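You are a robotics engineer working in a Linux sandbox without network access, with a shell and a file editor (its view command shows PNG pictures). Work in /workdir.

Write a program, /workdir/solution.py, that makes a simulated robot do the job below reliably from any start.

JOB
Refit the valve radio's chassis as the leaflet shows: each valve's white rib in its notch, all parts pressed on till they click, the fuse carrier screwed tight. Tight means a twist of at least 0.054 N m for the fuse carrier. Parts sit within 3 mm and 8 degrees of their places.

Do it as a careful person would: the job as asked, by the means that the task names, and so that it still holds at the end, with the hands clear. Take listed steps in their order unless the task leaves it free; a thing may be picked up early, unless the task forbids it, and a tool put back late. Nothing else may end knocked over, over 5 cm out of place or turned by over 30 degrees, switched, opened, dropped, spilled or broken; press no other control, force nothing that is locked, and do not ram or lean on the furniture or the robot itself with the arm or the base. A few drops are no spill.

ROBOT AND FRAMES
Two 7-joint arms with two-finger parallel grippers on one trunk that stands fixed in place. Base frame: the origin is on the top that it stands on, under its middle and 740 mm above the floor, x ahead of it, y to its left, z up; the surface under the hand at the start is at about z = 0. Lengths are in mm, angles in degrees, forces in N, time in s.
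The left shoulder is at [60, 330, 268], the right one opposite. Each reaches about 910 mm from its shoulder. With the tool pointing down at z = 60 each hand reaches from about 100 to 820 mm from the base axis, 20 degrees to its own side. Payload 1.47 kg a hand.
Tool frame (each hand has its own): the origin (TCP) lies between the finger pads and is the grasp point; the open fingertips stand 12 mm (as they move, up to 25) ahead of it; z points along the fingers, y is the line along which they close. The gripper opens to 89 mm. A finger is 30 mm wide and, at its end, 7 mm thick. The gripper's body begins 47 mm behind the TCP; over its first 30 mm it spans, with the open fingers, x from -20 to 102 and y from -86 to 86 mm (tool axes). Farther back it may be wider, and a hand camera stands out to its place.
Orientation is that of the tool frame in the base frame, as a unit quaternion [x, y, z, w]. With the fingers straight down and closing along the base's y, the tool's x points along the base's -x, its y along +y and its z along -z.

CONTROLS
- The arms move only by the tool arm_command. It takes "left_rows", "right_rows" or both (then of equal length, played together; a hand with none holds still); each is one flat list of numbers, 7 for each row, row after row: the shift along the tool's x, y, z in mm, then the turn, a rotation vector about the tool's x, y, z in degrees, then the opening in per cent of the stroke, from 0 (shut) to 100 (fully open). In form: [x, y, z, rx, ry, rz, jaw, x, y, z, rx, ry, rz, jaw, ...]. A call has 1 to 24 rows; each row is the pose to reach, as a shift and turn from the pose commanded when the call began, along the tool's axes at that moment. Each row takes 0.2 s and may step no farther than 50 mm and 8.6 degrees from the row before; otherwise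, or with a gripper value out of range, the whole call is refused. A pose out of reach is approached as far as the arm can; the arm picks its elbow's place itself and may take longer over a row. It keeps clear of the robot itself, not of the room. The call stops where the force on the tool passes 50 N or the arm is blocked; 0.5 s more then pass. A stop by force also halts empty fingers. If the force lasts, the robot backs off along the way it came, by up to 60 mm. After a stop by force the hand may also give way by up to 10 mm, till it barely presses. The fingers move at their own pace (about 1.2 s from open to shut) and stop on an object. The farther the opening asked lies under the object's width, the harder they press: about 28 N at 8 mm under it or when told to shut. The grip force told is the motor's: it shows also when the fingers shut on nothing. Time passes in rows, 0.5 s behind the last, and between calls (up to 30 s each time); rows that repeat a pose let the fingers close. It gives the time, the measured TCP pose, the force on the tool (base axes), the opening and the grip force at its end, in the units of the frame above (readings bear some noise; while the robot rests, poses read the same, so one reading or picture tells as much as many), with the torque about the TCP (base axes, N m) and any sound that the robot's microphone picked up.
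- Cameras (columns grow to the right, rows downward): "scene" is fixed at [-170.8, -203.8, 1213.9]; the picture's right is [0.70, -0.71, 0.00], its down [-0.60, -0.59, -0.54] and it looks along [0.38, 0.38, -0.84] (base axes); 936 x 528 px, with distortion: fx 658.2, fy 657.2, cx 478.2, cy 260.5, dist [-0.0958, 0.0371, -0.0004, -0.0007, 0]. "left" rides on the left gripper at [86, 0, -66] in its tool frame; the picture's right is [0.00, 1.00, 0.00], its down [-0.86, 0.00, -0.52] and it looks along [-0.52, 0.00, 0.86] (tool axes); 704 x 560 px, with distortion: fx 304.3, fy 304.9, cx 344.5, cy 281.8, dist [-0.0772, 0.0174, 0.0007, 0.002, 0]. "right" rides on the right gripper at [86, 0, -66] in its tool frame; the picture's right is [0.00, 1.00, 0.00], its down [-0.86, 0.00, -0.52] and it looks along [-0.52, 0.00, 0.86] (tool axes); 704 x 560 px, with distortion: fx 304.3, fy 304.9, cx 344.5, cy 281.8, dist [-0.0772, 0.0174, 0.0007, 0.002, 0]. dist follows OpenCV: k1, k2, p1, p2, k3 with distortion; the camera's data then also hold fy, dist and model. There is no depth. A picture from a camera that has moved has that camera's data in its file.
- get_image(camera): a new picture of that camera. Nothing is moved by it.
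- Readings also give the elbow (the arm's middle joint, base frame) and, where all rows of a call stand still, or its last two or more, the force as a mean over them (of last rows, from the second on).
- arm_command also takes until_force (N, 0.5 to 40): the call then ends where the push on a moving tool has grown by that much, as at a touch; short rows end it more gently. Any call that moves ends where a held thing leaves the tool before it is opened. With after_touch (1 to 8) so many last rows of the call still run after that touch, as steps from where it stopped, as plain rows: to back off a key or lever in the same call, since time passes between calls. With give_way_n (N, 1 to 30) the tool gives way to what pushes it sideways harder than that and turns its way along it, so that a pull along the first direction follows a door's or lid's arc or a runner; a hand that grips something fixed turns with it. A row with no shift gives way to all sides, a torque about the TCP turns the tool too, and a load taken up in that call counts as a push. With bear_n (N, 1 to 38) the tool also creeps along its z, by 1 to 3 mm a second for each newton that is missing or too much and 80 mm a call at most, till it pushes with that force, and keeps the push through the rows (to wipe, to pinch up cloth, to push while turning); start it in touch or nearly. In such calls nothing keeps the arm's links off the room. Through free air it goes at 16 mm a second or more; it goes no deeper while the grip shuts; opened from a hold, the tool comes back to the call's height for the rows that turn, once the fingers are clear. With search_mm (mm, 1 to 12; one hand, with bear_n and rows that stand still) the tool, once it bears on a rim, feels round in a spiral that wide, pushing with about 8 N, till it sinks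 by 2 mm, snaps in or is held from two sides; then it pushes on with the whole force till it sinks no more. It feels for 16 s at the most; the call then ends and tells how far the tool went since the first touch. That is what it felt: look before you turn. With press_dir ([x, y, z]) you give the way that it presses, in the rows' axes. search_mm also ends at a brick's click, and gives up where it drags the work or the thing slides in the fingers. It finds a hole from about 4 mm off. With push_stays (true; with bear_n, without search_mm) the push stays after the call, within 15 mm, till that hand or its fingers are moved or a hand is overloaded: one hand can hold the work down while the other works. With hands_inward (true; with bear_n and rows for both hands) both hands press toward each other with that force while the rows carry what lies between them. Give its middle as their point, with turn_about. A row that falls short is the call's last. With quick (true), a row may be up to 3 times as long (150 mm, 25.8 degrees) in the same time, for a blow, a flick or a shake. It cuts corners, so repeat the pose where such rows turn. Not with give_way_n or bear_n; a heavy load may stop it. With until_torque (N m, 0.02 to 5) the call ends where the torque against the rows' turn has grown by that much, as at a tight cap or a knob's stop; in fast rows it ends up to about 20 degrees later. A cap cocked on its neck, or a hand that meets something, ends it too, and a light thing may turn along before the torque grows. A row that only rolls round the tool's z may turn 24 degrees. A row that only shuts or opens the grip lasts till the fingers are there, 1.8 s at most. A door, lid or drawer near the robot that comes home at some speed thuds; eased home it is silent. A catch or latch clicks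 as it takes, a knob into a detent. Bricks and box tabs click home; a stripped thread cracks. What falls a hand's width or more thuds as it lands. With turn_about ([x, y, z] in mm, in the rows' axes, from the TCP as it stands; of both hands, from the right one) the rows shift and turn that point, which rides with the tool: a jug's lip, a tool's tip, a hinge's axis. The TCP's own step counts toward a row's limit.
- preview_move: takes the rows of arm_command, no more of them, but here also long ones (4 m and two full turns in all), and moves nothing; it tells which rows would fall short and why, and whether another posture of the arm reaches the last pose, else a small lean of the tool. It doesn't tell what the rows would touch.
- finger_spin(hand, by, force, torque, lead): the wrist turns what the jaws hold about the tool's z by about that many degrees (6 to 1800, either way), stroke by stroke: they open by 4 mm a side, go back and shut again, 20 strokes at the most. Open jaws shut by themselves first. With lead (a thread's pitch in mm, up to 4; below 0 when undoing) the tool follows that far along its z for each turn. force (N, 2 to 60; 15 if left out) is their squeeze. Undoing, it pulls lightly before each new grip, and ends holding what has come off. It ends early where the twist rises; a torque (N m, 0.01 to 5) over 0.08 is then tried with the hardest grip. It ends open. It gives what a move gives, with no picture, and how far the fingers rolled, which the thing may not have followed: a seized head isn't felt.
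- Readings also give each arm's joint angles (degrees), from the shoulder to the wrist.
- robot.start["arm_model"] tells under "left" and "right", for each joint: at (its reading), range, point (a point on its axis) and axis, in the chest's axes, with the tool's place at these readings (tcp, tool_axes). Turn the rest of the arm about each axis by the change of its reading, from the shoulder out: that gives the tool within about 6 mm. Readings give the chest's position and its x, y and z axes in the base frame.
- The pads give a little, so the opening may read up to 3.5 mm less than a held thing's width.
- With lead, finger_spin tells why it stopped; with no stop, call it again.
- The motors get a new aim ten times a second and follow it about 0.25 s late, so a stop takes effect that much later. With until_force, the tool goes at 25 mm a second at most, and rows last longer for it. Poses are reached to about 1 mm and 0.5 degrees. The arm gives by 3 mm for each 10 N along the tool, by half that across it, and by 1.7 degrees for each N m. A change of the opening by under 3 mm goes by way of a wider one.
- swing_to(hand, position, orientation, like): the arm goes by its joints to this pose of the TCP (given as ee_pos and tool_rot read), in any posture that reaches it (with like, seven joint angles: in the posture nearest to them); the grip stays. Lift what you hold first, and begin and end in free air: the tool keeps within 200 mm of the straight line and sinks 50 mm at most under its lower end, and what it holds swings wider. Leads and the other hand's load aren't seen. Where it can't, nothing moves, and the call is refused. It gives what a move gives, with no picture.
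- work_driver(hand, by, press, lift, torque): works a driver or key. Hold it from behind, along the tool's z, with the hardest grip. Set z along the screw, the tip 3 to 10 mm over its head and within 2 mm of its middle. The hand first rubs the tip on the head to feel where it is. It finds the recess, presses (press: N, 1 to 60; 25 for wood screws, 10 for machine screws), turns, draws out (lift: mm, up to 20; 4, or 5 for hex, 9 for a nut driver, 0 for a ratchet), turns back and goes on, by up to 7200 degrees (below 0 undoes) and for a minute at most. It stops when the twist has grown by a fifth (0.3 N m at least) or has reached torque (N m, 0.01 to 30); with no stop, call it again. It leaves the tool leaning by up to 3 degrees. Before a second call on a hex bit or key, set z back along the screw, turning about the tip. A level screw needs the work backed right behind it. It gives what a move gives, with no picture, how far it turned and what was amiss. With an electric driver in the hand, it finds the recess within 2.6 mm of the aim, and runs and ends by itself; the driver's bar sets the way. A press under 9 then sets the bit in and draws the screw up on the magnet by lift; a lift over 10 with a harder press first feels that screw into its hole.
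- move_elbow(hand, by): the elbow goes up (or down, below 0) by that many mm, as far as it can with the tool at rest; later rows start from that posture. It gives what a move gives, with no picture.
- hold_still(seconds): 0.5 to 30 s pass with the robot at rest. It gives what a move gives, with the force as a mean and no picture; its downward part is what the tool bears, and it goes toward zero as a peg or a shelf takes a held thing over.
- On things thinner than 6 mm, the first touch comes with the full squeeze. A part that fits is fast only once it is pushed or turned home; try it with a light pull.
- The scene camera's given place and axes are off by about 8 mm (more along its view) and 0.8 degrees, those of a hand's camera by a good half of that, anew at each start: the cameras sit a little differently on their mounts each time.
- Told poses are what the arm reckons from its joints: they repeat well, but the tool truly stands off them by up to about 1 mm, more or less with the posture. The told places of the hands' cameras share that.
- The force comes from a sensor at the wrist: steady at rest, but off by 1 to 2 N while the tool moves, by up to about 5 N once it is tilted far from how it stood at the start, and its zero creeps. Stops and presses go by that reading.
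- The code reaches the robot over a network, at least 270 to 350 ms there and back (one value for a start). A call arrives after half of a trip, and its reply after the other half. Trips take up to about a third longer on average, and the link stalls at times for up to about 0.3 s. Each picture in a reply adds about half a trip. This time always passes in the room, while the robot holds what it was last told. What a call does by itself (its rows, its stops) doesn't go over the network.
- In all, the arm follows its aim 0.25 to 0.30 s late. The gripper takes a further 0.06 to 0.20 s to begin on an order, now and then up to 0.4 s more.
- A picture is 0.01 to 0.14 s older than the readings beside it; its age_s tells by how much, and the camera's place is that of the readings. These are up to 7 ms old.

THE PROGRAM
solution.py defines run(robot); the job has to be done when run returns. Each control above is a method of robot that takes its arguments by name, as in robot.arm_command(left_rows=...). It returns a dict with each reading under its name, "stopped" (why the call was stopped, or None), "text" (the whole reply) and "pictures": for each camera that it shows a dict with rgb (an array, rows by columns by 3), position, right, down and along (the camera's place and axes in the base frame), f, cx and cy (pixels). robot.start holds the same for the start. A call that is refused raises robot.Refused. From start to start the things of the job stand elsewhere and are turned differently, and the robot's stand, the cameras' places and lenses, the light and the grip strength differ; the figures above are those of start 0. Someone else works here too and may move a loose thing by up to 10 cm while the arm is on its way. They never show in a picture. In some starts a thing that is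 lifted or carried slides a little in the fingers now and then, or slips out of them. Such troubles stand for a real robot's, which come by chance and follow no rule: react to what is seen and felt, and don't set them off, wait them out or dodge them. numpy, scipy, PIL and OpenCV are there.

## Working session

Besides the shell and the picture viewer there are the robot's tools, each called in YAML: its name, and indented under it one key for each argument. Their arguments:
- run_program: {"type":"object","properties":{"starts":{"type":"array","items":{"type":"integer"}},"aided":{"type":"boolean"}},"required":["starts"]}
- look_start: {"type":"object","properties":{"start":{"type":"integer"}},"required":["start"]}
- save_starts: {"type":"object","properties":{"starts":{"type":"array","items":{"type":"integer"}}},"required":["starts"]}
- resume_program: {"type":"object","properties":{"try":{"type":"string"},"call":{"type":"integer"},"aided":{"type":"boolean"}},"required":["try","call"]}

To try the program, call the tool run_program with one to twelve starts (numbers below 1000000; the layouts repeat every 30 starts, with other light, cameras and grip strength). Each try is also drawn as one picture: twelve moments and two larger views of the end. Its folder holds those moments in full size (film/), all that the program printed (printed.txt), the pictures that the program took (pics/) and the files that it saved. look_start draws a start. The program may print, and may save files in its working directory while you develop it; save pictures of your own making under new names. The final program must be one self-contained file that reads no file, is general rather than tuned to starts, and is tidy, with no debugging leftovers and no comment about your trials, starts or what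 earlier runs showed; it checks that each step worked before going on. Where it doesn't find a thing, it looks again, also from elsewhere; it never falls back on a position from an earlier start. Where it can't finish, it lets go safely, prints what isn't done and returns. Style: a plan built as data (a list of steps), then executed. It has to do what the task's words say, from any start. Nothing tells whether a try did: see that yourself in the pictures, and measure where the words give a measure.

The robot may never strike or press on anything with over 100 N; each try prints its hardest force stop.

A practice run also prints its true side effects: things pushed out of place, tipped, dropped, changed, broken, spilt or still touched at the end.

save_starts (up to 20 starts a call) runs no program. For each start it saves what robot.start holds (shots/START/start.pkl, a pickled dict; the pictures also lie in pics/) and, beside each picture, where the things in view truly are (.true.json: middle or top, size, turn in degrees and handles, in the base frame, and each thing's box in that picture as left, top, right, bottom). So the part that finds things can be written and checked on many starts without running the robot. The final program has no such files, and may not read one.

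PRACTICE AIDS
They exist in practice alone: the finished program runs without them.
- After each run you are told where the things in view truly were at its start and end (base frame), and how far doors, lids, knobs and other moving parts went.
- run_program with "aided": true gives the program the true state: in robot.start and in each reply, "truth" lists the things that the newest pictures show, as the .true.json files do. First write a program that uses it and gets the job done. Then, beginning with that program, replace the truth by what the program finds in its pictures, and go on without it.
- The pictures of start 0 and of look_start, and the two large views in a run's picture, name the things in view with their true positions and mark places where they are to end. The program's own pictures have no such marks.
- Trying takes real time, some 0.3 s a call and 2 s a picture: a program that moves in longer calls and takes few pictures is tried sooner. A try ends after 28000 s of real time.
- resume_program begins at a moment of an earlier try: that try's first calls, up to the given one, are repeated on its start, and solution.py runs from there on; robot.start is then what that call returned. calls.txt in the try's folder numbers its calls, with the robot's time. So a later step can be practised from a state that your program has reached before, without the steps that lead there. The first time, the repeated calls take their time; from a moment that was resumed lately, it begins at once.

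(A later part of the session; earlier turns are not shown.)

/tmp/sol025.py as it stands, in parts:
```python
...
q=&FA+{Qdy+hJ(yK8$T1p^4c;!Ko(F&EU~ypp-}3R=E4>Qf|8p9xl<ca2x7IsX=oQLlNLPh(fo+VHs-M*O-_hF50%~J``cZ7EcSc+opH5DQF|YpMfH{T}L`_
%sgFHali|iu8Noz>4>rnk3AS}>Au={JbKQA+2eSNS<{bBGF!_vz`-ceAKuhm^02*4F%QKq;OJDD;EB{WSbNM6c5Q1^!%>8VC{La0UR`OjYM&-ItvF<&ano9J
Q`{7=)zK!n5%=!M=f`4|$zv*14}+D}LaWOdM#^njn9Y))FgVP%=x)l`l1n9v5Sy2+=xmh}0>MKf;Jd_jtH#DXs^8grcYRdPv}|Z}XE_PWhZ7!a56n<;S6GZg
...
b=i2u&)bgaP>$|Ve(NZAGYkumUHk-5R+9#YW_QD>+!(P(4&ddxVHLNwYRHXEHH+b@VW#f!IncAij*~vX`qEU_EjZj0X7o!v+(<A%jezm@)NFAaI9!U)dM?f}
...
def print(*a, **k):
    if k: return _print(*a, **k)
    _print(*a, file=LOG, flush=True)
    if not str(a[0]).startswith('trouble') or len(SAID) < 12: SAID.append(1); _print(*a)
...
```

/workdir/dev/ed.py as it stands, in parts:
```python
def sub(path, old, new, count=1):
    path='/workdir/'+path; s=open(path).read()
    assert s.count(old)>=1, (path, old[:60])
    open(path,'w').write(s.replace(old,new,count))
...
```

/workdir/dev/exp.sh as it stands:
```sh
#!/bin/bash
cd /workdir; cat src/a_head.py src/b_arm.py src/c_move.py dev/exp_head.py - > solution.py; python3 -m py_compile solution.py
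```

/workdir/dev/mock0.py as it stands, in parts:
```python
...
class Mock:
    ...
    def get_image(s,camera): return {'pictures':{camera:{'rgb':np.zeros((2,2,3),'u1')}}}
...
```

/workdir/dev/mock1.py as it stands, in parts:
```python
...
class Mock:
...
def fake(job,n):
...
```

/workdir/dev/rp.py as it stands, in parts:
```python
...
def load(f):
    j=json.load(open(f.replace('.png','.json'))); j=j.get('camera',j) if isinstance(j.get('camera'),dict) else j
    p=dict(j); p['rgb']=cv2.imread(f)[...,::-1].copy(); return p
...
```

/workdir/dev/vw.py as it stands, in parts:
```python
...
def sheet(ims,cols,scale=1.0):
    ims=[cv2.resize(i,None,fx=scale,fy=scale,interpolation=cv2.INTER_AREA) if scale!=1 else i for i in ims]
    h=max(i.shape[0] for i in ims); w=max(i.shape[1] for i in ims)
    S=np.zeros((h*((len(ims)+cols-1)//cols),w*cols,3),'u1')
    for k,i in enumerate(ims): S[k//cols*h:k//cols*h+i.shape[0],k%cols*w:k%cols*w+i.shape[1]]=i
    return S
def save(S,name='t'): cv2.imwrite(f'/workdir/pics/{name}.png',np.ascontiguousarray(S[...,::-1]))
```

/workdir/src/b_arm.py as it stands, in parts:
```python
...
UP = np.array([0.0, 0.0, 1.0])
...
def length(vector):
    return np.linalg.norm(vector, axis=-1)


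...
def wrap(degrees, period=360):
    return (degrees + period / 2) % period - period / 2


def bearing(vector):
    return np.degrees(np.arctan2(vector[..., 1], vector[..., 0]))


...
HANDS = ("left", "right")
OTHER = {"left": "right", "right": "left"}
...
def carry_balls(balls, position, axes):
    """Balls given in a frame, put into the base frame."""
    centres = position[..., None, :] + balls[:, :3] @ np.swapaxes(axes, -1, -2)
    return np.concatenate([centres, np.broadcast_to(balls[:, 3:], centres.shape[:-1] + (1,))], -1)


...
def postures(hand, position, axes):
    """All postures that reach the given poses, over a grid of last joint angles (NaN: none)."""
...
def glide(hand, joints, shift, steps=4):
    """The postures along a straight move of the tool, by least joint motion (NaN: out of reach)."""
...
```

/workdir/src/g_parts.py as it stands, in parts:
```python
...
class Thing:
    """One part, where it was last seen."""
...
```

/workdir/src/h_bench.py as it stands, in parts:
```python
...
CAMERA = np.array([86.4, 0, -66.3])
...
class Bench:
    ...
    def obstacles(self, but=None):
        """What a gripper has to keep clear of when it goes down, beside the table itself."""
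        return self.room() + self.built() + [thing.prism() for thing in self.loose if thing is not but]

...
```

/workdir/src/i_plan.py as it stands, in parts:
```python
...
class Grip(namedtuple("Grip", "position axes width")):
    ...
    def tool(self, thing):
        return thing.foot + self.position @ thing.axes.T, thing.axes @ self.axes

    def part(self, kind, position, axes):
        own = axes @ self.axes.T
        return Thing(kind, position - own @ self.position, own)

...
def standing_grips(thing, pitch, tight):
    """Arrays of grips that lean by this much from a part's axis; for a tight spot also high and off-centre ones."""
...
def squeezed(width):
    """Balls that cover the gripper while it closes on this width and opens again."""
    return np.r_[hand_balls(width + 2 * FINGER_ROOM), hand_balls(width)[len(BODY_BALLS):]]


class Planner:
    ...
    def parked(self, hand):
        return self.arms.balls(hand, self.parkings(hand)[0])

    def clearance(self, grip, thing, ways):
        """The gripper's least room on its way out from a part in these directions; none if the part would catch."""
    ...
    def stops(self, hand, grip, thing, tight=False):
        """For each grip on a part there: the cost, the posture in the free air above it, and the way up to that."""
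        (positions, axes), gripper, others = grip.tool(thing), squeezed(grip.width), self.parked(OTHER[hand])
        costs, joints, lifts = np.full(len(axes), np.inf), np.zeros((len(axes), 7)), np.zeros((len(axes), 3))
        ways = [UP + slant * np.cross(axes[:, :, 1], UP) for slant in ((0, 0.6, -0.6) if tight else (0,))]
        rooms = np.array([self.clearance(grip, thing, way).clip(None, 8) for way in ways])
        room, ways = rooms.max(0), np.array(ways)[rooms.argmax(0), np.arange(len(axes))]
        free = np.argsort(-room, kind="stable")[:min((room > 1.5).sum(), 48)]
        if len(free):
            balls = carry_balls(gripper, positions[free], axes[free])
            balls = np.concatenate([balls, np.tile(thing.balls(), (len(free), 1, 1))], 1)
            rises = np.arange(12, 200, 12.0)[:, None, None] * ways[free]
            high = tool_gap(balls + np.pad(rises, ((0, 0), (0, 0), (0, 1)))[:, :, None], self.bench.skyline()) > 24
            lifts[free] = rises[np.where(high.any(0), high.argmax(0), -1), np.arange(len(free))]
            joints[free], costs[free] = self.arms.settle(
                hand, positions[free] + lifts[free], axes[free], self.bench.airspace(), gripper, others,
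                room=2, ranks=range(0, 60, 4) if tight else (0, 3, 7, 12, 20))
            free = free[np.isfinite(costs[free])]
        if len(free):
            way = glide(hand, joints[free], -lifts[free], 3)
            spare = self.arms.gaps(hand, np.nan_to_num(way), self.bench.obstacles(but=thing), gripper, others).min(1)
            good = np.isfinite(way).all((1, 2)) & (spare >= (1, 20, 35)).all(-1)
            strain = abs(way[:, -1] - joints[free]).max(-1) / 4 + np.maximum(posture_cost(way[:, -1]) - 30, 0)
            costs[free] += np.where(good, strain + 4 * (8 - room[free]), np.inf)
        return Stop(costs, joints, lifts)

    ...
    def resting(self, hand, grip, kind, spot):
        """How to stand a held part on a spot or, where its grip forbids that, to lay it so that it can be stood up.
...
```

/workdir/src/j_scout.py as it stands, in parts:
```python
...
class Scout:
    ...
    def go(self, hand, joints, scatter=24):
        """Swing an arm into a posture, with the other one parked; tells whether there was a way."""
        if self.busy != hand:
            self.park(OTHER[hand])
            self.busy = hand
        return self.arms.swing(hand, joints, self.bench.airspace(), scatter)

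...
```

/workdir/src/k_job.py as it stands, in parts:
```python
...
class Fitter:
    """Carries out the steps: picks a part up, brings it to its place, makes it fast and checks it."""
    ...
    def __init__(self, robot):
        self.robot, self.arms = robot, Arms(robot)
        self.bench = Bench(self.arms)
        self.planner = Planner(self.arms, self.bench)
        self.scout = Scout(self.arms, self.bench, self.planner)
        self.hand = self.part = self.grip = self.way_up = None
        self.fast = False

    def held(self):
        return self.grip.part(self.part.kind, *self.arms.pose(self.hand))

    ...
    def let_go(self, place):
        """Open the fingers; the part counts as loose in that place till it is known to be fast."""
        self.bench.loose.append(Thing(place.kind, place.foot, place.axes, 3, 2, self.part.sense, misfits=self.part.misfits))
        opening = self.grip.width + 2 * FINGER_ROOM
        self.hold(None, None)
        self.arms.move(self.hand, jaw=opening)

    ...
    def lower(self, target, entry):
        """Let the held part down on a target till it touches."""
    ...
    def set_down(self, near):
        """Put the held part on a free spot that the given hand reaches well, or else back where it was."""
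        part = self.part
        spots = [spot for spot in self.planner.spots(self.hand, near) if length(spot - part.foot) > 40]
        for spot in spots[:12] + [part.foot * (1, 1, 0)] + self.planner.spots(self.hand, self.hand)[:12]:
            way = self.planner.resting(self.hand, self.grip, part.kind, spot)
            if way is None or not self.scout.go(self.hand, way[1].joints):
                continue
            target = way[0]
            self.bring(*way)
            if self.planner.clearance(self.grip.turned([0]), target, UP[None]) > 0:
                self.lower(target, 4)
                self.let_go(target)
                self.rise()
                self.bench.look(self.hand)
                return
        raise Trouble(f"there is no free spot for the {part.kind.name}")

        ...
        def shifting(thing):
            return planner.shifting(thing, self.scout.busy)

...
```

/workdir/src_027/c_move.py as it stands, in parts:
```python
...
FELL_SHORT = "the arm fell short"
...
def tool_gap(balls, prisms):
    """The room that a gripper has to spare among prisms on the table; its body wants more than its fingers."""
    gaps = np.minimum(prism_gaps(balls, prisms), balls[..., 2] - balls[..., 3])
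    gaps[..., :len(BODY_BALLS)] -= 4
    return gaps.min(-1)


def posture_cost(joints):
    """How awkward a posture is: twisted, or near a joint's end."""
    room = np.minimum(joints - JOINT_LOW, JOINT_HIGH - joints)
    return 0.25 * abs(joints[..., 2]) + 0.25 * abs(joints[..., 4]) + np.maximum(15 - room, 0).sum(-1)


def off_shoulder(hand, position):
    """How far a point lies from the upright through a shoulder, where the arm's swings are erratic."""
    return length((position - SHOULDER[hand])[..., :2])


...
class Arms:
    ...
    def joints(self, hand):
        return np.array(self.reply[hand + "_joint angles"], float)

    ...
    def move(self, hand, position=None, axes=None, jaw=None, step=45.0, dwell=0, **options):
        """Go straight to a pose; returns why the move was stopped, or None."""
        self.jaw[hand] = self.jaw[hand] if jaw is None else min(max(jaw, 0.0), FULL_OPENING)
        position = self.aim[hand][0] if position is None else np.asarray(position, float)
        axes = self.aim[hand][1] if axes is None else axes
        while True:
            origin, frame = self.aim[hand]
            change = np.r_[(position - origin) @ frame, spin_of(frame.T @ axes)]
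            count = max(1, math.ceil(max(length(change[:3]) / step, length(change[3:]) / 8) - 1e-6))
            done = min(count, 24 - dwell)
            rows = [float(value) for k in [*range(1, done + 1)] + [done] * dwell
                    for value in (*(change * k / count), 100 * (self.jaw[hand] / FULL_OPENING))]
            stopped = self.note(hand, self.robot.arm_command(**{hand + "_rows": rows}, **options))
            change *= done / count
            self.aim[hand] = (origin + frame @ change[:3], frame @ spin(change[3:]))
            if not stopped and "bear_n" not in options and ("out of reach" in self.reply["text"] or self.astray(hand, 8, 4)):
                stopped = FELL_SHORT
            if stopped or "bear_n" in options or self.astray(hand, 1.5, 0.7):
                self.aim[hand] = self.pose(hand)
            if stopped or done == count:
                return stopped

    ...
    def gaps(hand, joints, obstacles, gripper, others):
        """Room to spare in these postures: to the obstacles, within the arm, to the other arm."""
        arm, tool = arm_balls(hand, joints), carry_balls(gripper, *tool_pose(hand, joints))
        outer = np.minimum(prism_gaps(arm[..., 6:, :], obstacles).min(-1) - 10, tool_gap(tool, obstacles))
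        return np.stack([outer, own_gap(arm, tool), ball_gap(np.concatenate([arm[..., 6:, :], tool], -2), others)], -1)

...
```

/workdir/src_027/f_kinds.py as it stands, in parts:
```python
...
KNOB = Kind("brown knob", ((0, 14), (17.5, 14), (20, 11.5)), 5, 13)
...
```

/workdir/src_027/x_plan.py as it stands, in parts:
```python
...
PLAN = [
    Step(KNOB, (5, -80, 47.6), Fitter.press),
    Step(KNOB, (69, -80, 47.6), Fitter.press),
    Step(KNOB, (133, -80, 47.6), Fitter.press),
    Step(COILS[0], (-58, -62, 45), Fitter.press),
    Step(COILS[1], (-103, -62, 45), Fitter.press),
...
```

```bash
cd /workdir/dev; cat > t87.py <<'E'
from mock1 import *
m=Mock(18); job=m.job=Fitter(m); fake(job,18); b=job.bench; pl=job.planner
b.loose=[t for t in b.loose if t.kind is not KNOB]
for xy in [(114,254),(120,245),(110,262),(60,235),(140,290),(60,425),(130,390)]:
    th=Thing(KNOB,np.array([*xy,0.]),np.eye(3),1,3); b.loose.append(th); print(xy,'off',length(th.foot[:2]-(60,330)).round())
    for hand in HANDS:
      row=[]
      for pitch in (0,8,15,23,30,38,45,60):
        best=None
        for grip in standing_grips(th,pitch,True):
            (pos,ax),gr,oth=grip.tool(th),squeezed(grip.width),pl.parked(OTHER[hand])
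            room=tool_gap(carry_balls(gr,pos,ax),b.obstacles(but=th)); ok=np.flatnonzero(room>1.5)
            if not len(ok): continue
            Q=postures(hand,pos[ok],ax[ok]); c=np.nan_to_num(posture_cost(Q),nan=np.inf); o=np.argsort(c,-1)[:,0:60:4]; Q=np.take_along_axis(Q,o[...,None],1); c=np.take_along_axis(c,o,1); Q=Q[np.isfinite(c)]
            if not len(Q): continue
            g=job.arms.gaps(hand,Q,b.obstacles(but=th),gr,oth); g=g[g[:,0]>1]
            if len(g): v=g[:,1:].min(-1).max(); best=v if best is None else max(best,v)
        row.append('%d:%s'%(pitch,'-' if best is None else '%.0f'%best))
      print('  ',hand,*row)
    t=time.time(); w=pl.shifting(th,'left'); print('   shifting',w and w[0],'%.1f'%(time.time()-t)); b.loose.remove(th)
E
OMP_NUM_THREADS=1 python3 t87.py
```

```text
(114, 254) off 93.0
   left 0:- 8:- 15:- 23:20 30:15 38:15 45:20 60:-42
   right 0:-37 8:1 15:18 23:20 30:15 38:15 45:20 60:-
   shifting None 8.8
(120, 245) off 104.0
   left 0:- 8:- 15:- 23:36 30:26 38:26 45:30 60:-23
   right 0:-33 8:6 15:29 23:36 30:26 38:26 45:30 60:-23
   shifting left 0.4
(110, 262) off 84.0
   left 0:- 8:- 15:- 23:11 30:6 38:6 45:11 60:7
   right 0:-42 8:-9 15:10 23:11 30:6 38:6 45:11 60:7
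   shifting None 3.7
(60, 235) off 95.0
   left 0:- 8:- 15:- 23:24 30:20 38:12 45:15 60:-48
   right 0:2 8:12 15:23 23:29 30:20 38:12 45:15 60:-
   shifting None 9.7
(140, 290) off 89.0
   left 0:- 8:- 15:- 23:14 30:-15 38:-1 45:- 60:-46
   right 0:-72 8:-51 15:-25 23:2 30:-15 38:-1 45:-38 60:-
   shifting None 3.8
(60, 425) off 95.0
   left 0:- 8:- 15:- 23:24 30:15 38:12 45:13 60:16
   right 0:- 8:-72 15:-70 23:-54 30:-42 38:-29 45:-31 60:-48
   shifting None 6.6
(130, 390) off 92.0
   left 0:- 8:- 15:- 23:19 30:14 38:14 45:14 60:-32
   right 0:-72 8:-56 15:-28 23:-8 30:6 38:-30 45:-31 60:-44
   shifting None 6.2
```

```bash
cd /workdir; cp -r src src_033; python3 - <<'E'
import sys; sys.path.insert(0,'/workdir/dev')
from ed import *
sub('src/i_plan.py','''        ways = [UP + slant * np.cross(axes[:, :, 1], UP) for slant in ((0, 0.6, -0.6) if tight else (0,))]
        rooms = np.array([self.clearance(grip, thing, way).clip(None, 8) for way in ways])
        room, ways = rooms.max(0), np.array(ways)[rooms.argmax(0), np.arange(len(axes))]
        free = np.argsort(-room, kind="stable")[:min((room > 1.5).sum(), 48)]
''','''        ways = np.array([UP + slant * np.cross(axes[:, :, 1], UP) for slant in ((0, 0.6, -0.6) if tight else (0,))])
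        rooms = np.array([self.clearance(grip, thing, way).clip(None, 8) for way in ways])
        outward = np.min([off_shoulder(each, positions + 100 * ways) for each in HANDS], 0).clip(None, 160) / 40
        best = (rooms + outward * (rooms > 1.5)).argmax(0), np.arange(len(axes))
        room, ways = rooms[best], ways[best]
        free = np.argsort(-room - outward[best] * (room > 1.5), kind="stable")[:min((room > 1.5).sum(), 48)]
''')
sub('src/i_plan.py','''            good = np.isfinite(way).all((1, 2)) & (spare >= (1, 20, 35)).all(-1)
            strain = abs(way[:, -1] - joints[free]).max(-1) / 4 + np.maximum(posture_cost(way[:, -1]) - 30, 0)
''','''            good = np.isfinite(way).all((1, 2)) & (spare >= ((1, 6, 6) if tight else (1, 20, 35))).all(-1)
            strain = (abs(way[:, -1] - joints[free]).max(-1) / 4 + np.maximum(posture_cost(way[:, -1]) - 30, 0)
                      + np.maximum((1, 20, 35) - spare, 0) @ (0, 8, 4))
''')
E
cd dev; cat > t88.py <<'E'
from mock1 import *
m=Mock(18); job=m.job=Fitter(m); fake(job,18); b=job.bench; pl=job.planner
b.loose=[t for t in b.loose if t.kind is not KNOB]
for xy in [(114,254),(120,245),(110,262),(60,235),(140,290),(60,425),(130,390),(140,270),(20,420)]:
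    th=Thing(KNOB,np.array([*xy,0.]),np.eye(3),1,3); b.loose.append(th)
    t=time.time(); w=pl.shifting(th,'left'); print(xy,'shifting',w and w[0],'%.1f'%(time.time()-t),end=' ')
    if w:
        h,g,st=w; q=glide(h,st.joints,-st.lift,3)[-1]; print('cost %.0f'%st.cost,st.lift.round(),st.joints.round(),q.round(),job.arms.gaps(h,q,b.obstacles(but=th),squeezed(g.width),pl.parked(OTHER[h])).round(),'route',job.scout.go(h,st.joints),end='')
    print(); b.loose.remove(th)
E
OMP_NUM_THREADS=1 python3 t88.py
```

```text
(114, 254) shifting left 10.7 cost 62 [ -0. -79. 132.] [ 79. -30.   0. 155.  -5.  85.  -9.] [ 75. -25.  -2. 178. -11.  57.  -8.] [  7.  15. 305.] route True
(120, 245) shifting left 0.3 cost 36 [  0.   0. 132.] [ 73. -48.   2. 165.  -7.  92. -15.] [ 71. -22.   2. 176. -10.  55. -10.] [  6.  26. 296.] route True
(110, 262) shifting left 3.7 cost 147 [ -0. -79. 132.] [ 75. -23.   5. 151.  -4.  89.  -9.] [ 73. -15.   4. 173.  -9.  59.  -7.] [  3.   6. 288.] route True
(60, 235) shifting left 7.6 cost 32 [ -0. -79. 132.] [ 90. -29.  -0. 153.  -0.  85.  -0.] [ 90. -24.  -0. 177.  -0.  57.  -0.] [  3.  20. 300.] route True
(140, 290) shifting None 4.1 
(60, 425) shifting left 7.6 cost 88 [-69.  40. 132.] [-136.  -26.    2.  153.   10.   89.   12.] [-130.  -17.    6.  175.   19.   59.    9.] [  7.  12. 419.] route True
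(130, 390) shifting left 7.0 cost 71 [ 20.  77. 132.] [-64. -30.  -1. 155.   5.  85.   9.] [-60. -25.   1. 178.  10.  57.   8.] [  5.  14. 391.] route True
(140, 270) shifting None 5.0 
(20, 420) shifting left 0.3 cost 34 [  0.   0. 132.] [-116.  -47.   -1.  164.    1.   92.    3.] [-116.  -21.   -1.  175.    1.   56.    2.] [  6.  29. 402.] route True
```

```bash
cd /workdir; python3 - <<'E'
import sys; sys.path.insert(0,'/workdir/dev')
from ed import *
sub('src/c_move.py','''                stopped = FELL_SHORT
''','''                stopped = FELL_SHORT
                self.missed[hand].append(self.trail[hand][-1])
''')
sub('src/k_job.py','''        self.fast = False

    def held''','''        self.fast = False
        self.bad_spots = []

    def held''')
sub('src/k_job.py','''            way = self.planner.resting(self.hand, self.grip, part.kind, spot)
            if way is None or not''','''            fresh = all(length(spot - other) > 60 for other in self.bad_spots)
            way = fresh and self.planner.resting(self.hand, self.grip, part.kind, spot)
            if not way or not''')
sub('src/k_job.py','''                self.lower(target, 4)
                self.let_go(target)
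''','''                self.bad_spots.append(spot)     # till the part has got down there
                self.lower(target, 4)
                self.bad_spots.pop()
                self.let_go(target)
''')
E
cat dev/build.sh; cat dev/harness.py | head -60; cd dev; cat > t89.py <<'E'
from rp import *
run=sys.argv[1]; lo,hi=int(sys.argv[2]),int(sys.argv[3])
for f in sorted(glob.glob(f'/workdir/runs/{run}/pics/*.json')):
    k=int(f.split('/')[-1].split('_')[0])
    if lo<=k<=hi:
        p=json.load(open(f)); A=np.array([p['right'],p['down'],p['along']]).T; R=A@np.array([[0,1,0],[-.857,0,-.515],[-.515,0,.857]]); P=np.array(p['position'])-R@CAMERA
        print(k,f.split('_')[-1][0],P.round(),'yaw %.1f'%wrap(bearing(A[:,0])-90),'pitch %.0f'%np.degrees(np.arccos(-R[2,2].clip(-1,1))))
E
python3 t89.py 033_start352 440 560
```

```text
#!/bin/bash
# build.sh [dev extra.py]
cd /workdir; cat src/[a-y]_*.py > solution.py
if [ "$1" = dev ]; then cat dev/harness.py $2 >> solution.py; fi
python3 -m py_compile solution.py && wc -c solution.py


# ================================================================ DEV HARNESS
import os, pickle, time
np.set_printoptions(precision=1, suppress=True, linewidth=200, floatmode='fixed')
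LOG = open('log.txt', 'w'); REC = open('rec.pkl', 'wb')
def log(*a): print(*a, file=LOG, flush=True)
_print = print
def print(*a, **k):
    if k: return _print(*a, **k)
    _print(*a, file=LOG, flush=True)
    if not str(a[0]).startswith('trouble') or len(SAID) < 12: SAID.append(1); _print(*a)
SAID = []
class Spy:
    def __init__(s, r): s.r = r; s.start = r.start; s.Refused = r.Refused; s.n = 0; s.truth = r.start.get('truth'); s.t = 0
    def __getattr__(s, name):
        def f(**kw):
            try: o = getattr(s.r, name)(**kw)
            except s.r.Refused as e: log('   REFUSED', name, str(e)[:150]); s.n += REFUSALS_COUNT; raise
            s.n += 1
            if name == 'get_image': s.truth = o.get('truth'); s.pic = {k: v for k, v in o['pictures'][kw['camera']].items() if k != 'rgb'}; return o
            h = kw.get('hand') or ('left' if 'left_rows' in kw else 'right'); s.t = o['time']
            ex = [l[:400 if name == 'finger_spin' else 110].replace('tool went since the first touch', 'went') for l in o['text'].split('\n') if l and not re.match(r'(time|left_|right_|chest|head pan|(left|right) joints allow|stopped in|truth)', l)]
            if name == 'swing_to' and abs(np.array(o[h + '_joint angles']) - kw['like']).max() > 20: ex.append('DEVIATES %s' % (np.array(o[h + '_joint angles']) - kw['like']))
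            log('  ', s.n, name[:5], h[0], o['time'], {k: v for k, v in kw.items() if not k.endswith('rows') and k not in ('position', 'orientation', 'like', 'hand', 'press_dir')} or '', np.array(o[h + '_ee_pos']), 'F', np.array(o[h + '_wrist_force']), 'M', *o[h + '_moment'], 'o', o[h + '_opening'], o[h + '_finger_force'], re.sub(r'.*hand\): ', '', o['stopped'] or '').replace('the force on the tool changed by as much as was asked', 'TOUCH')[:150 if name == 'finger_spin' else 40], *ex)
            return o
        return f
REFUSALS_COUNT = 1; MOVES = []
def truths(spy):
    T = spy.truth; T = (T['things'] if isinstance(T, dict) else T) or []
    return T
def true_near(spy, kind, middle):
    c = [t for t in truths(spy) if kind.name.endswith(t['name'].replace(' wave', ''))]
    return min(c, key=lambda t: length(np.array(t['centre']) - middle)) if c else None
def describe(spy, thing, frame=np.eye(3)):
    t = true_near(spy, thing.kind, thing.middle)
    if t is None: return 'no truth'
    y = '' if not thing.kind.symmetry else 'yaw %.1f' % wrap(t['yaw'] - 90 * (thing.kind.symmetry == 1) - bearing(thing.axes[:, 0]), 360 / thing.kind.symmetry)
    return '%s %s tilt %s' % ((np.array(t['centre']) - thing.middle) @ frame, y, t.get('tilt'))
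def instrument(F):
    spy, b = F.robot, F.bench; look = b.look; F.target = None
    def look2(hand, *a, **k):
        t0 = time.process_time(); s = look(hand, *a, **k); A = F.arms; extra = ''; R = A.pose(hand)[1]; R = turn(2, bearing(R[:, 1]) - 90)
        if F.part: extra = 'held true-est(tool) ' + describe(spy, F.held(), R) + (' twisted %.1f' % s.twisted if s.twisted else '')
        elif F.target is not None: extra = 'target true-est ' + describe(spy, F.target, R) + ' doubt %.1f trust %.1f%s' % (F.target.doubt, F.target.trust, '' if F.target.seen == b.looks else ' UNSEEN')
        log('  ', spy.n, 'look', hand[0], 'chassis %d/%d' % (s.chassis_found, s.chassis_due), s.as_told(b.chassis.place((0, 0, 45))) - b.chassis.place((0, 0, 45)) if s.chassis_found else '', extra, 'cpu %.1f' % (time.process_time() - t0))
        pickle.dump(dict(call=spy.n, hand=hand, pic=spy.pic, truth=truths(spy), joints={h: A.joints(h) for h in HANDS}, opening={h: A.opening(h) for h in HANDS}, tcp=A.pose(hand), eye=s.true_eye, told_eye=(s.view.position, s.view.axes), found=s.chassis_found, state=b.chassis.state.copy(), leaflet=b.leaflet,
                         fitted=[(KINDS.index(st.kind), st.seat) for st in b.fitted], held=F.part and (KINDS.index(F.part.kind), F.held().foot, F.held().axes), loose=[(KINDS.index(t.kind), t.foot, t.axes, t.trust, t.doubt, t.seen == b.looks) for t in b.loose], phase=F.phase), REC); REC.flush()
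        return s
    b.look = look2; F.phase = 'survey'; mv = F.arms.move
    def move(hand, position=None, axes=None, **k):
        r = mv(hand, position, axes, **k)
        if position is not None and not r: MOVES.append((spy.n, hand, F.phase, F.arms.aim[hand], F.arms.pose(hand), F.arms.joints(hand), k))
        return r
    F.arms.move = move
    def wrapm(name, before):
        m = getattr(F, name)
        def g(*a, **k):
            F.phase = name; before(*a, **k)
            try: return m(*a, **k)
440 r [205. 334. 167.] yaw 124.5 pitch 30
442 r [221. 340. 172.] yaw 139.7 pitch 30
446 r [178. 379. 189.] yaw 149.8 pitch 30
448 r [177. 378. 112.] yaw 149.8 pitch 30
459 r [174. -62. 190.] yaw 15.2 pitch 30
465 r [174. -62. 189.] yaw 14.7 pitch 30
469 r [ 212. -104.  160.] yaw 122.7 pitch 30
471 r [205. -18. 157.] yaw -121.5 pitch 30
474 r [180. -62. 185.] yaw -98.7 pitch 1
476 r [181. -61. 109.] yaw -98.7 pitch 1
482 r [353.  84. 195.] yaw -0.4 pitch 1
487 r [354.  85. 195.] yaw 4.2 pitch 1
490 r [296. 249. 156.] yaw -48.7 pitch 30
498 l [326. 277. 169.] yaw -90.0 pitch 30
503 l [325. 214. 192.] yaw -112.4 pitch 1
505 l [324. 214. 124.] yaw -112.4 pitch 1
516 l [415.  23. 201.] yaw -0.1 pitch 1
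522 l [413.  24. 202.] yaw -3.1 pitch 1
524 l [196. 148. 177.] yaw -122.8 pitch 30
528 l [205.  86. 156.] yaw 178.0 pitch 30
533 l [156.  88. 214.] yaw -159.9 pitch 1
535 l [156.  88. 128.] yaw -159.9 pitch 1
547 l [415.  86. 211.] yaw -0.0 pitch 1
553 l [416.  86. 211.] yaw 1.2 pitch 2
557 l [ 163. -150.  207.] yaw -60.2 pitch 15
559 l [ 164. -150.   98.] yaw -60.2 pitch 15
```

```bash
cd /workdir/dev; cat > t90.py <<'E'
from rp import *
ims=[]
for a in sys.argv[1:]:
    run,k=a.split(':'); f=glob.glob(f'/workdir/runs/033_start{run}/pics/{k}_*.png')[0]; p=load(f); o=p['rgb'][170:370,244:444]; o=(255*(o/255)**.6).astype('u1'); o=cv2.resize(o,(540,540),interpolation=cv2.INTER_CUBIC); cv2.putText(o,a,(3,16),0,.6,(255,255,0),2); ims.append(o)
save(sheet(ims,3))
E
OMP_NUM_THREADS=1 python3 t90.py 352:535 352:547 352:553 352:516 352:522 352:482; sed -n '474,500p' ../runs/033_start352/calls.txt | tr '\n' ';'; python3 t89.py 033_start355 400 680 | tail -62 | tr '\n' ';'
```

```text
474 1070.3 s swing_to;475 1071.7 s swing_to;476 1073.5 s arm_command;477 1073.8 s get_image;478 1076.8 s arm_command;479 1077.4 s get_image;480 1081.9 s arm_command;481 1083.6 s arm_command;482 1086.1 s arm_command;483 1087.7 s swing_to;484 1089.1 s swing_to;485 1091.6 s swing_to;486 1093.0 s swing_to;487 1095.2 s swing_to;488 1096.6 s swing_to;489 1099.8 s swing_to;490 1100.2 s get_image;491 1105.1 s arm_command;492 1107.3 s arm_command;493 1109.9 s arm_command;494 1111.2 s arm_command;495 1113.2 s arm_command;496 1113.6 s get_image;497 1116.8 s swing_to;498 1118.2 s swing_to;499 1119.8 s arm_command;500 1120.2 s get_image;400 l [306. 700. 147.] yaw 24.5 pitch 30;403 l [370. 679. 154.] yaw 129.1 pitch 30;406 l [337. 715. 184.] yaw 103.6 pitch 1;408 l [339. 716. 108.] yaw 103.6 pitch 1;415 l [351.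 383. 181.] yaw 30.0 pitch 1;420 l [351. 384. 181.] yaw 33.6 pitch 1;423 l [312. 725. 166.] yaw 171.3 pitch 30;430 l [193. 729. 165.] yaw 1.9 pitch 30;433 l [217. 711. 152.] yaw 26.7 pitch 30;443 l [314. 725. 164.] yaw 172.5 pitch 30;447 l [205. 669. 183.] yaw 51.9 pitch 30;449 l [209. 705. 162.] yaw 29.9 pitch 30;456 l [312. 698. 171.] yaw 148.7 pitch 30;460 l [253. 731. 191.] yaw 179.8 pitch 1;462 l [253. 730. 124.] yaw 179.8 pitch 1;472 l [181. 598. 191.] yaw -59.9 pitch 1;478 l [181. 597. 191.] yaw -59.9 pitch 1;480 l [134. 625. 162.] yaw -30.4 pitch 30;482 l [269. 573. 193.] yaw 165.4 pitch 30;485 l [220. 641. 166.] yaw -134.3 pitch 30;489 l [137. 571. 155.] yaw 29.4 pitch 30;494 l [183. 599. 192.] yaw 21.6 pitch 1;496 l [182. 598. 124.] yaw 21.6 pitch 1;502 l [414. 320. 201.] yaw -15.0 pitch 1;507 l [414. 320. 202.] yaw -13.4 pitch 1;509 l [341. 531. 148.] yaw 88.8 pitch 30;511 l [382. 596. 155.] yaw -148.8 pitch 30;514 l [340. 569. 213.] yaw -157.1 pitch 1;517 l [339. 569. 127.] yaw -157.1 pitch 1;523 l [415. 383. 212.] yaw -29.9 pitch 1;528 l [414. 383. 212.] yaw -30.3 pitch 1;531 l [310. -27. 204.] yaw -119.9 pitch 1;533 l [311. -25.  95.] yaw -120.0 pitch 1;539 l [351. 382. 225.] yaw -45.0 pitch 1;546 l [351. 382. 227.] yaw -45.0 pitch 1;549 l [115. -46. 204.] yaw 165.1 pitch 1;551 l [114. -46.  96.] yaw 165.1 pitch 1;557 l [351. 263. 225.] yaw -179.9 pitch 1;568 l [300. 538. 204.] yaw -179.9 pitch 1;574 l [301. 538. 204.] yaw -179.9 pitch 1;577 l [351. 264. 218.] yaw 0.1 pitch 1;579 l [351. 263. 154.] yaw 0.1 pitch 1;586 l [361. -61. 184.] yaw 0.1 pitch 1;593 l [360. -62. 183.] yaw 0.1 pitch 1;595 l [323. -59. 146.] yaw -5.0 pitch 30;598 l [362. -62. 184.] yaw -1.2 pitch 1;600 l [361. -61. 108.] yaw -1.2 pitch 1;606 l [350. 263. 181.] yaw -0.0 pitch 1;611 l [351.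 263. 181.] yaw 0.5 pitch 1;614 l [ 250. -129.  204.] yaw -14.8 pitch 1;616 l [ 250. -130.   96.] yaw -14.8 pitch 1;621 l [351. 263. 226.] yaw 15.3 pitch 1;630 l [351. 143. 226.] yaw 0.1 pitch 1;636 l [351. 144. 227.] yaw 0.1 pitch 1;639 l [301. 540. 204.] yaw 74.9 pitch 1;641 l [302. 540.  95.] yaw 75.0 pitch 1;647 l [351. 263. 225.] yaw 75.3 pitch 1;655 l [351. 264. 225.] yaw 75.2 pitch 1;
```

View /workdir/pics/t.png

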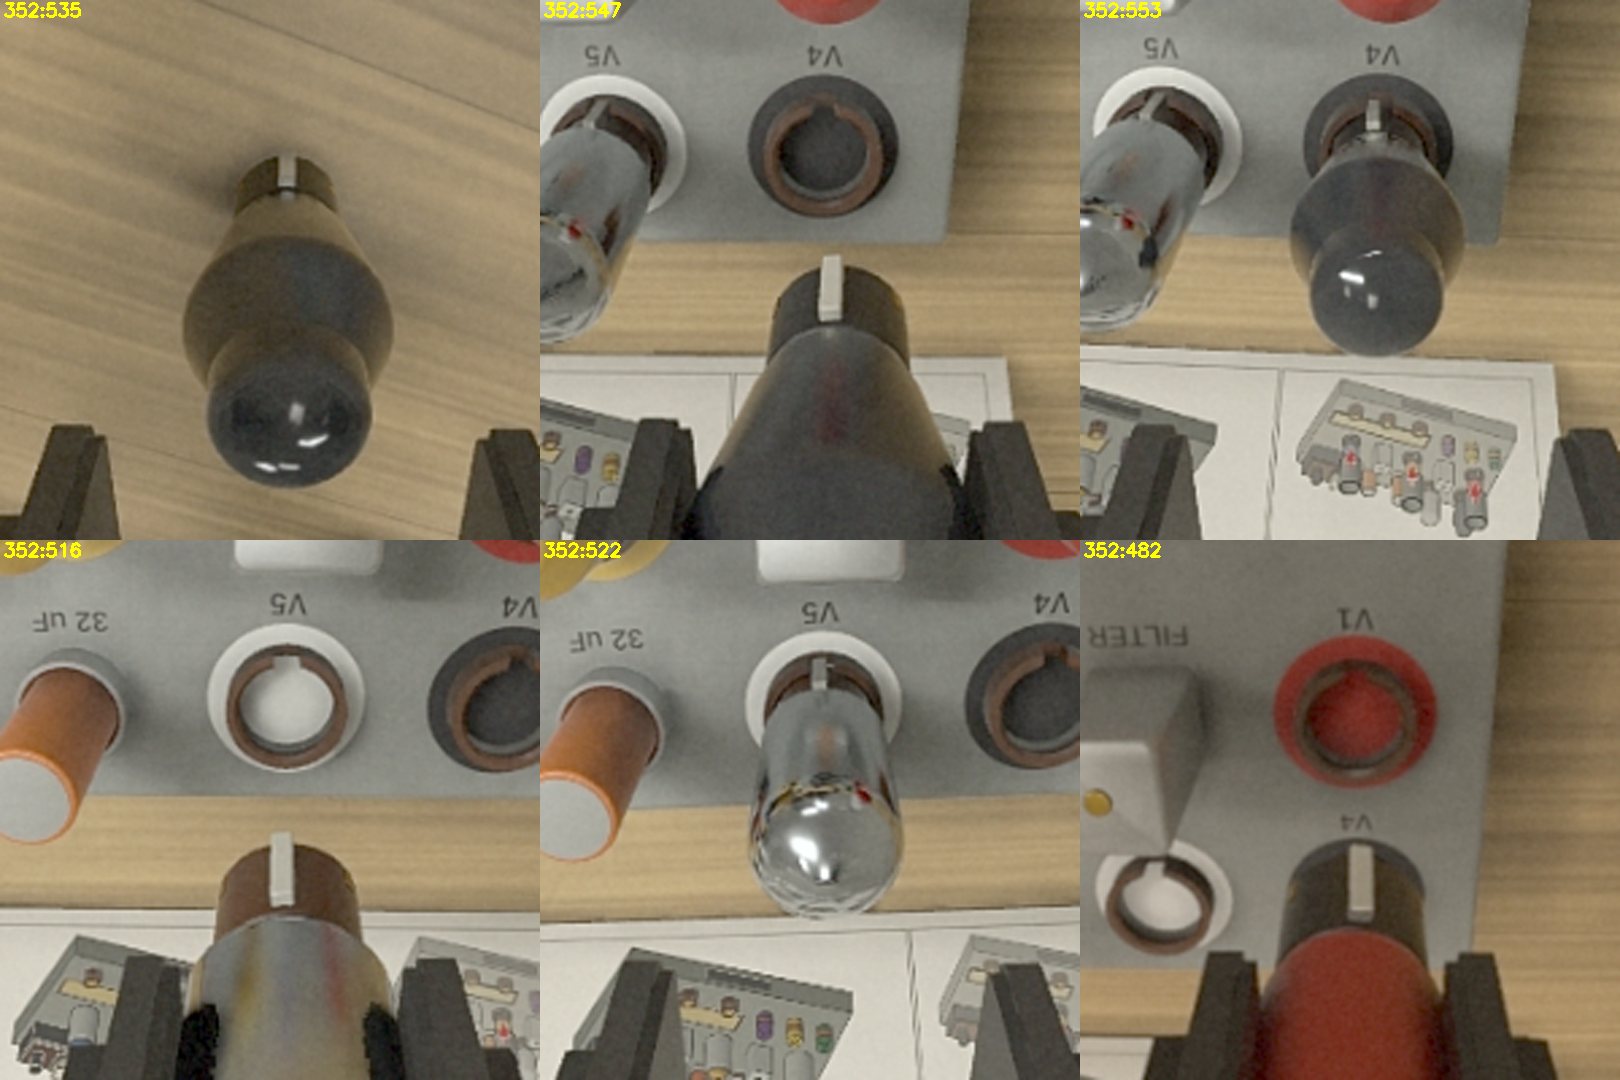

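```bash
cd /workdir; sed -n 61,120p dev/harness.py; cat dev/x_lay.py; ls dev/x_*.py; cat dev/lg.sh
```

```text
            finally: F.target = None; F.phase = 'other'
        setattr(F, name, g)
    def bp(thing, hand, grip, stop): F.target = thing; log('== pick', thing.kind.name, hand, thing.foot, 'pitch %.0f' % np.degrees(np.arccos(min(1, -grip.axes[2, 2]))), 'cost %.0f' % stop.cost, 'standing' if thing.standing else 'LYING')
    def bf(step, *a): F.target = b.seated(step); log('== fit', step.kind.name, F.target.foot, 'tcp z %.1f' % F.grip.tool(F.target)[0][2])
    wrapm('pick', bp); wrapm('fit', bf); wrapm('set_down', lambda *a: log('== set down'))
    sv = F.scout.survey
    def survey():
        sv(); log('SURVEY', spy.t, 'chassis', b.chassis.state[12:], 'leaflet', np.array(b.leaflet), 'edges', b.edges, b.edge_found, 'stock', ''.join(str(len(b.stock(k))) for k in KINDS), 'cpu %.0f' % time.process_time())
    F.scout.survey = survey
_execute = execute
def execute(fitter):
    for _ in range(3):
        _execute(fitter)
        if not open_steps(fitter): break
        step = open_steps(fitter)[0]; print('GIVEN UP', step.kind.name, step.seat); PLAN.remove(step)
_loosen = Bench.loosen
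def _loosen2(self, balls):
    before = list(self.fitted); _loosen(self, balls); print('POP', [s.kind.name for s in before if s not in self.fitted])
Bench.loosen = _loosen2
_init, _run = Fitter.__init__, run
def _init2(self, robot): _init(self, robot); instrument(self)
Fitter.__init__ = _init2
def run(robot):
    spy = Spy(robot)
    try: _run(spy)
    finally: print('time', spy.t, 'cpu %.0f' % time.process_time()); log('END', spy.t); pickle.dump(MOVES, open('moves.pkl', 'wb'))
_execute2 = execute
def execute(F):
    b = F.bench; rng = np.random.default_rng(int(abs(b.chassis.state[12]) * 1000))
    plain = [CAN, CAPACITOR, FILTER, COILS[rng.integers(3)]]; plain = [plain[i] for i in rng.permutation(4)]
    for i, kind in enumerate([plain[0], plain[1] if rng.random() < .6 else [BLUE, GOLD, SILVER, BLACK][rng.integers(4)]]):
        for thing in [t for t in b.stock(kind) if t.standing and t.trust > 1][:2]:
            way = F.planner.fetching(thing, None, RAISING, F.scout.busy, grips=laying_grips)
            if not way or not attempt(F, F.pick, thing, *way): continue
            F.grip = F.grip.reversed(kind); thing.sense = np.inf
            if not attempt(F, F.set_down, F.hand):
                if F.part: F.grip = F.grip.reversed(kind); thing.sense = 0; attempt(F, F.set_down, F.hand)
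                break
            laid = [t for t in b.loose if t.sense == np.inf and t.kind is kind]
            print('LAID', kind.name, 'wrong' if i == 0 else 'forgotten', [(t.middle, bearing(-t.axes[:, 2]).round()) for t in laid])
            if i: b.loose = [t for t in b.loose if t not in laid]
            break
    _execute2(F)
dev/x_black.py
dev/x_data.py
dev/x_lay.py
dev/x_topple.py
dev/x_wall.py
dev/x_wall2.py
#!/bin/bash
# lg.sh run pattern before after [maxcount]
grep -m${5:-1} -B$3 -A$4 -- "$2" /workdir/runs/$1/log.txt | sed 's/ M [-0-9. ]* o / o /; s/true-est//; s/; the commanded pose.*th//; s/it sank and bears again, or is held from/SANK/; s/ cpu [0-9.]*//; s/until_force/uf/; s/  */ /g' | cut -c1-${W:-170}
```

```bash
cd /workdir; cat > dev/x_knob.py <<'E'
del PLAN[3:]
execute = _execute
_run3 = run
def run(robot):
    robot.start['pictures'] = {c: robot.get_image(camera=c)['pictures'][c] for c in ('scene', 'left', 'right')}
    _run3(robot)
E
dev/build.sh dev dev/x_knob.py
```

```text
175678 solution.py
```

resume_program:
  try: "033_start348"
  call: 80
  aided: true

```text
start 348: the program ran to its end; ended at 494 s after 150 calls; force stops 0; side effects: none; picture: runs/034_start348/film.png
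truly, at the start (base frame, mm): radio chassis middle [280.0, 298.0, 48.0], turned -92.0 degrees; red valve middle [332.0, 524.0, 38.0], turned 7.0 degrees; screening can middle [311.0, 62.0, 32.0], turned -11.0 degrees; gold valve middle [90.0, 512.0, 38.0], turned -114.0 degrees; screening can middle [14.0, 156.0, 32.0], turned 34.0 degrees; blue valve middle [380.0, 776.0, 38.0], turned -2.0 degrees; screening can middle [331.0, -39.0, 32.0], turned -4.0 degrees; square filter can middle [409.0, 52.0, 26.0], turned -137.0 degrees; square filter can middle [559.0, 17.0, 26.0], turned 10.0 degrees; black valve middle [207.0, 594.0, 48.0], turned -42.0 degrees; silver valve middle [479.0, 754.0, 46.0], turned -149.0 degrees; orange capacitor middle [236.0, 60.0, 29.0], turned -156.0 degrees; orange capacitor middle [267.0, -92.0, 29.0], turned 33.0 degrees; fuse carrier middle [296.0, 569.0, 14.0], turned 70.0 degrees; white voltage link middle [215.0, -10.0, 12.0], turned 22.0 degrees; green wave coil middle [415.0, 514.0, 18.0], turned 141.0 degrees
truly, at the end (base frame, mm): radio chassis middle [279.0, 298.0, 48.0], turned -92.0 degrees; screening can middle [311.0, 62.0, 32.0], turned -11.0 degrees; gold valve middle [90.0, 512.0, 38.0], turned -114.0 degrees; screening can middle [14.0, 156.0, 32.0], turned 34.0 degrees; screening can middle [331.0, -39.0, 32.0], turned -4.0 degrees; square filter can middle [409.0, 52.0, 26.0], turned -137.0 degrees; square filter can middle [559.0, 17.0, 26.0], turned 10.0 degrees; silver valve middle [479.0, 754.0, 46.0], turned -149.0 degrees; orange capacitor middle [236.0, 60.0, 29.0], turned -156.0 degrees; orange capacitor middle [267.0, -92.0, 29.0], turned 33.0 degrees; white voltage link middle [215.0, -10.0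, 12.0], turned 22.0 degrees; green wave coil middle [415.0, 514.0, 18.0], turned 141.0 degrees; yellow wave coil middle [17.0, 528.0, 18.0], turned 16.0 degrees; purple wave coil middle [430.0, 577.0, 18.0], turned -92.0 degrees; brown knob middle [199.0, 296.0, 58.0], turned -93.0 degrees; brown knob middle [195.0, 168.0, 58.0], turned -156.0 degrees
3 of 3 parts are fitted
time 494.1 cpu 38
```

```bash
cd /workdir; dev/build.sh; grep -n "== " runs/034_start348/log.txt; W=200 dev/lg.sh 034_start348 "== pick" 0 30 3 | tail -62
```

```text
169203 solution.py
71:== pick brown knob left [457.6 -41.2   0.0] pitch 15 cost 23 standing
82:== fit brown knob [199.2 295.9  47.5] tcp z 80.0
90:== pick brown knob left [93.7 26.9  0.0] pitch 15 cost 28 standing
99:== fit brown knob [196.9 232.0  47.6] tcp z 80.0
108:== pick brown knob left [ 65.4 244.3   0.0] pitch 30 cost 39 standing
118:== set down
133:== pick brown knob left [ 60.0 659.6   0.0] pitch 0 cost 25 standing
143:== fit brown knob [194.6 168.0  47.6] tcp z 76.9
 78 arm_c l 351.5 [460.4 -44.3 55.3] F [0.3 0.3 0.2] o 38.4 0.1 
 79 look l chassis 0/30 target [1.0 0.0 0.0] tilt 0 doubt 0.5 trust 4.0
 80 arm_c l 354.9 {'uf': 4} [460.7 -44.7 32.5] F [ 0.1 -0.2 0.2] o 38.4 0.0 
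 81 arm_c l 356.5 [460.7 -44.7 32.8] F [ 0.2 -0.2 0.3] o 27.9 28.3 
 82 arm_c l 358.8 [460.7 -44.6 163.7] F [ 0.1 -0.2 -0.5] o 27.9 28.1 
== fit brown knob [199.2 295.9 47.5] tcp z 80.0
 83 swing l 361.7 [202.7 295.1 163.8] F [ 0.1 -0.4 0.1] o 27.9 28.2 
 84 look l chassis 182/217 [-0.3 0.3 -0.1] held (tool) [ 0.3 0.3 -0.3] tilt 0
 85 arm_c l 366.5 {'uf': 4} [201.9 294.7 96.5] F [0.2 0.0 0.2] o 27.9 27.9 
 86 arm_c l 369.2 {'uf': 4} [202.9 294.7 81.0] F [ 2.4 -1.6 -1.7] o 27.9 27.7 TOUCH heard: snap
 87 arm_c l 370.8 [202.5 295.2 82.0] F [0.0 0.0 0.1] o 38.1 0.1 
 88 arm_c l 372.7 [202.5 294.9 165.1] F [ 0.3 -0.2 -0.1] o 38.1 0.1 
 89 look l chassis 181/215 [-0.2 0.1 0.2] target [ 0.2 -0.0 0.5] tilt 0 doubt 0.0 trust 0.0 UNSEEN
== pick brown knob left [93.7 26.9 0.0] pitch 15 cost 28 standing
 90 swing l 376.8 [ 97.0 26.3 164.7] F [0.3 0.0 0.0] o 38.1 0.0 
 91 arm_c l 378.3 [ 97.3 26.6 164.8] F [ 0.3 0.0 -0.2] o 38.1 0.1 
 92 look l chassis 0/10 target [-0.3 -0.5 0.0] tilt 0 doubt 0.7 trust 4.0
 93 arm_c l 381.8 [98.5 26.6 55.0] F [0.1 0.1 0.0] o 38.1 0.0 
 94 look l chassis 0/0 target [-0.8 -1.2 0.0] tilt 0 doubt 0.6 trust 4.0
 95 arm_c l 384.9 {'uf': 4} [98.2 25.6 32.4] F [0.3 0.1 0.1] o 38.1 0.1 
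 96 arm_c l 386.4 [98.3 25.8 32.4] F [0.3 0.0 0.3] o 27.6 28.1 
 97 arm_c l 388.8 [ 97.7 26.3 165.1] F [ 0.3 -0.1 -0.1] o 27.6 27.8 
== fit brown knob [196.9 232.0 47.6] tcp z 80.0
 98 swing l 391.0 [140.3 169.3 213.6] F [ 0.1 0.0 -0.2] o 27.6 28.3 
 99 swing l 392.4 [200.4 230.2 163.8] F [0.0 0.0 0.0] o 27.6 28.2 
 100 look l chassis 184/218 [ 0.1 0.3 -0.3] held (tool) no truth
 101 arm_c l 397.0 {'uf': 4} [200.0 230.2 96.5] F [ 0.4 -0.2 0.2] o 27.6 27.8 
 102 arm_c l 399.5 {'uf': 4} [200.3 230.1 80.8] F [ 1.4 -1.3 -2.8] o 27.6 27.9 TOUCH heard: snap
 103 arm_c l 401.3 [200.1 230.0 81.5] F [ 0.0 -0.1 0.1] o 38.1 0.0 
 104 arm_c l 403.4 [199.9 230.7 164.3] F [ 0.4 -0.1 0.4] o 38.1 0.2 
 105 look l chassis 184/217 [-0.4 -0.3 -0.2] target no truth doubt 0.0 trust 0.0 UNSEEN
== pick brown knob left [ 65.4 244.3 0.0] pitch 30 cost 39 standing
 106 swing l 411.6 [103.9 164.1 167.2] F [-0.2 -0.1 0.9] o 38.1 0.1 
 107 swing l 413.0 [ 65.1 158.0 166.5] F [-0.1 -0.3 1.0] o 38.1 0.0 
 108 arm_c l 414.5 [ 65.4 158.0 166.4] F [ 0.0 -0.3 0.8] o 38.1 0.1 
 109 look l chassis 153/181 [-0.1 -0.2 -0.2] target no truth doubt 1.1 trust 4.0
 110 arm_c l 418.3 [ 65.6 225.0 56.0] F [-0.4 -0.2 1.2] o 38.1 0.0 
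 111 look l chassis 0/33 target [0.5 0.4 0.0] tilt 0 doubt 0.7 trust 4.0
 112 arm_c l 421.6 {'uf': 4} [ 65.6 238.0 34.3] F [-0.4 0.0 1.2] o 38.1 0.0 
 113 arm_c l 423.3 [ 65.6 237.8 34.3] F [-0.5 -0.3 1.3] o 27.9 27.7 
 114 arm_c l 425.8 [ 65.2 158.8 167.1] F [-0.4 0.0 1.0] o 27.9 27.7 
== set down
 115 swing l 427.5 [118.4 131.3 194.2] F [ 0.0 -0.1 0.8] o 27.9 27.6 
 116 swing l 430.4 [414.9 425.1 391.9] F [0.1 0.2 0.0] o 27.9 27.9 
 117 swing l 432.6 [212.9 658.2 237.2] F [ 0.8 -0.1 -0.1] o 27.9 27.7 
 118 swing l 434.1 [135.6 672.7 201.0] F [ 0.6 -0.5 -0.3] o 27.9 27.6 
 119 swing l 435.7 [ 60.0 666.2 166.0] F [ 1.0 -0.1 0.1] o 27.9 27.4 
 120 swing l 437.2 [130.3 666.5 226.0] F [ 0.3 -0.5 0.1] o 27.9 28.5 
 121 swing l 439.4 [ 60.7 667.0 166.5] F [ 0.5 -0.1 0.2] o 27.9 27.7 
 122 look l chassis 128/146 [ 0.1 0.1 -0.2] held (tool) no truth
 123 arm_c l 447.2 {'uf': 4} [ 59.4 666.4 47.4] F [ 0.6 -0.3 0.1] o 27.9 27.7 
 124 arm_c l 448.3 {'uf': 4} [ 59.6 666.9 42.5] F [ 0.4 -0.4 0.1] o 27.9 27.8 
 125 arm_c l 450.3 {'uf': 4} [ 59.9 666.2 34.2] F [ 0.7 -0.6 1.1] o 27.9 28.0 TOUCH
 126 arm_c l 451.9 [ 60.0 666.2 34.2] F [ 0.8 -0.5 0.5] o 37.5 0.0 
 127 arm_c l 454.2 [ 60.0 666.8 166.6] F [ 0.5 -0.3 0.2] o 37.5 0.0 
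 128 look l chassis 125/141 [-0.3 -0.1 -0.1] 
== pick brown knob left [ 60.0 659.6 0.0] pitch 0 cost 25 standing
 129 swing l 457.3 [ 61.0 664.7 163.6] F [ 0.6 -0.2 0.1] o 37.5 0.1 
 130 swing l 458.9 [ 60.2 659.2 161.8] F [ 0.2 -0.3 0.3] o 37.5 0.1 
 131 arm_c l 460.5 [ 60.2 659.3 161.8] F [0.0 0.0 0.6] o 37.5 0.0 
 132 look l chassis 75/93 [ 0.1 0.3 -0.5] target no truth doubt 0.8 trust 4.0
 133 arm_c l 464.6 [ 60.2 660.4 52.9] F [0.2 0.0 0.8] o 37.5 0.0 
```

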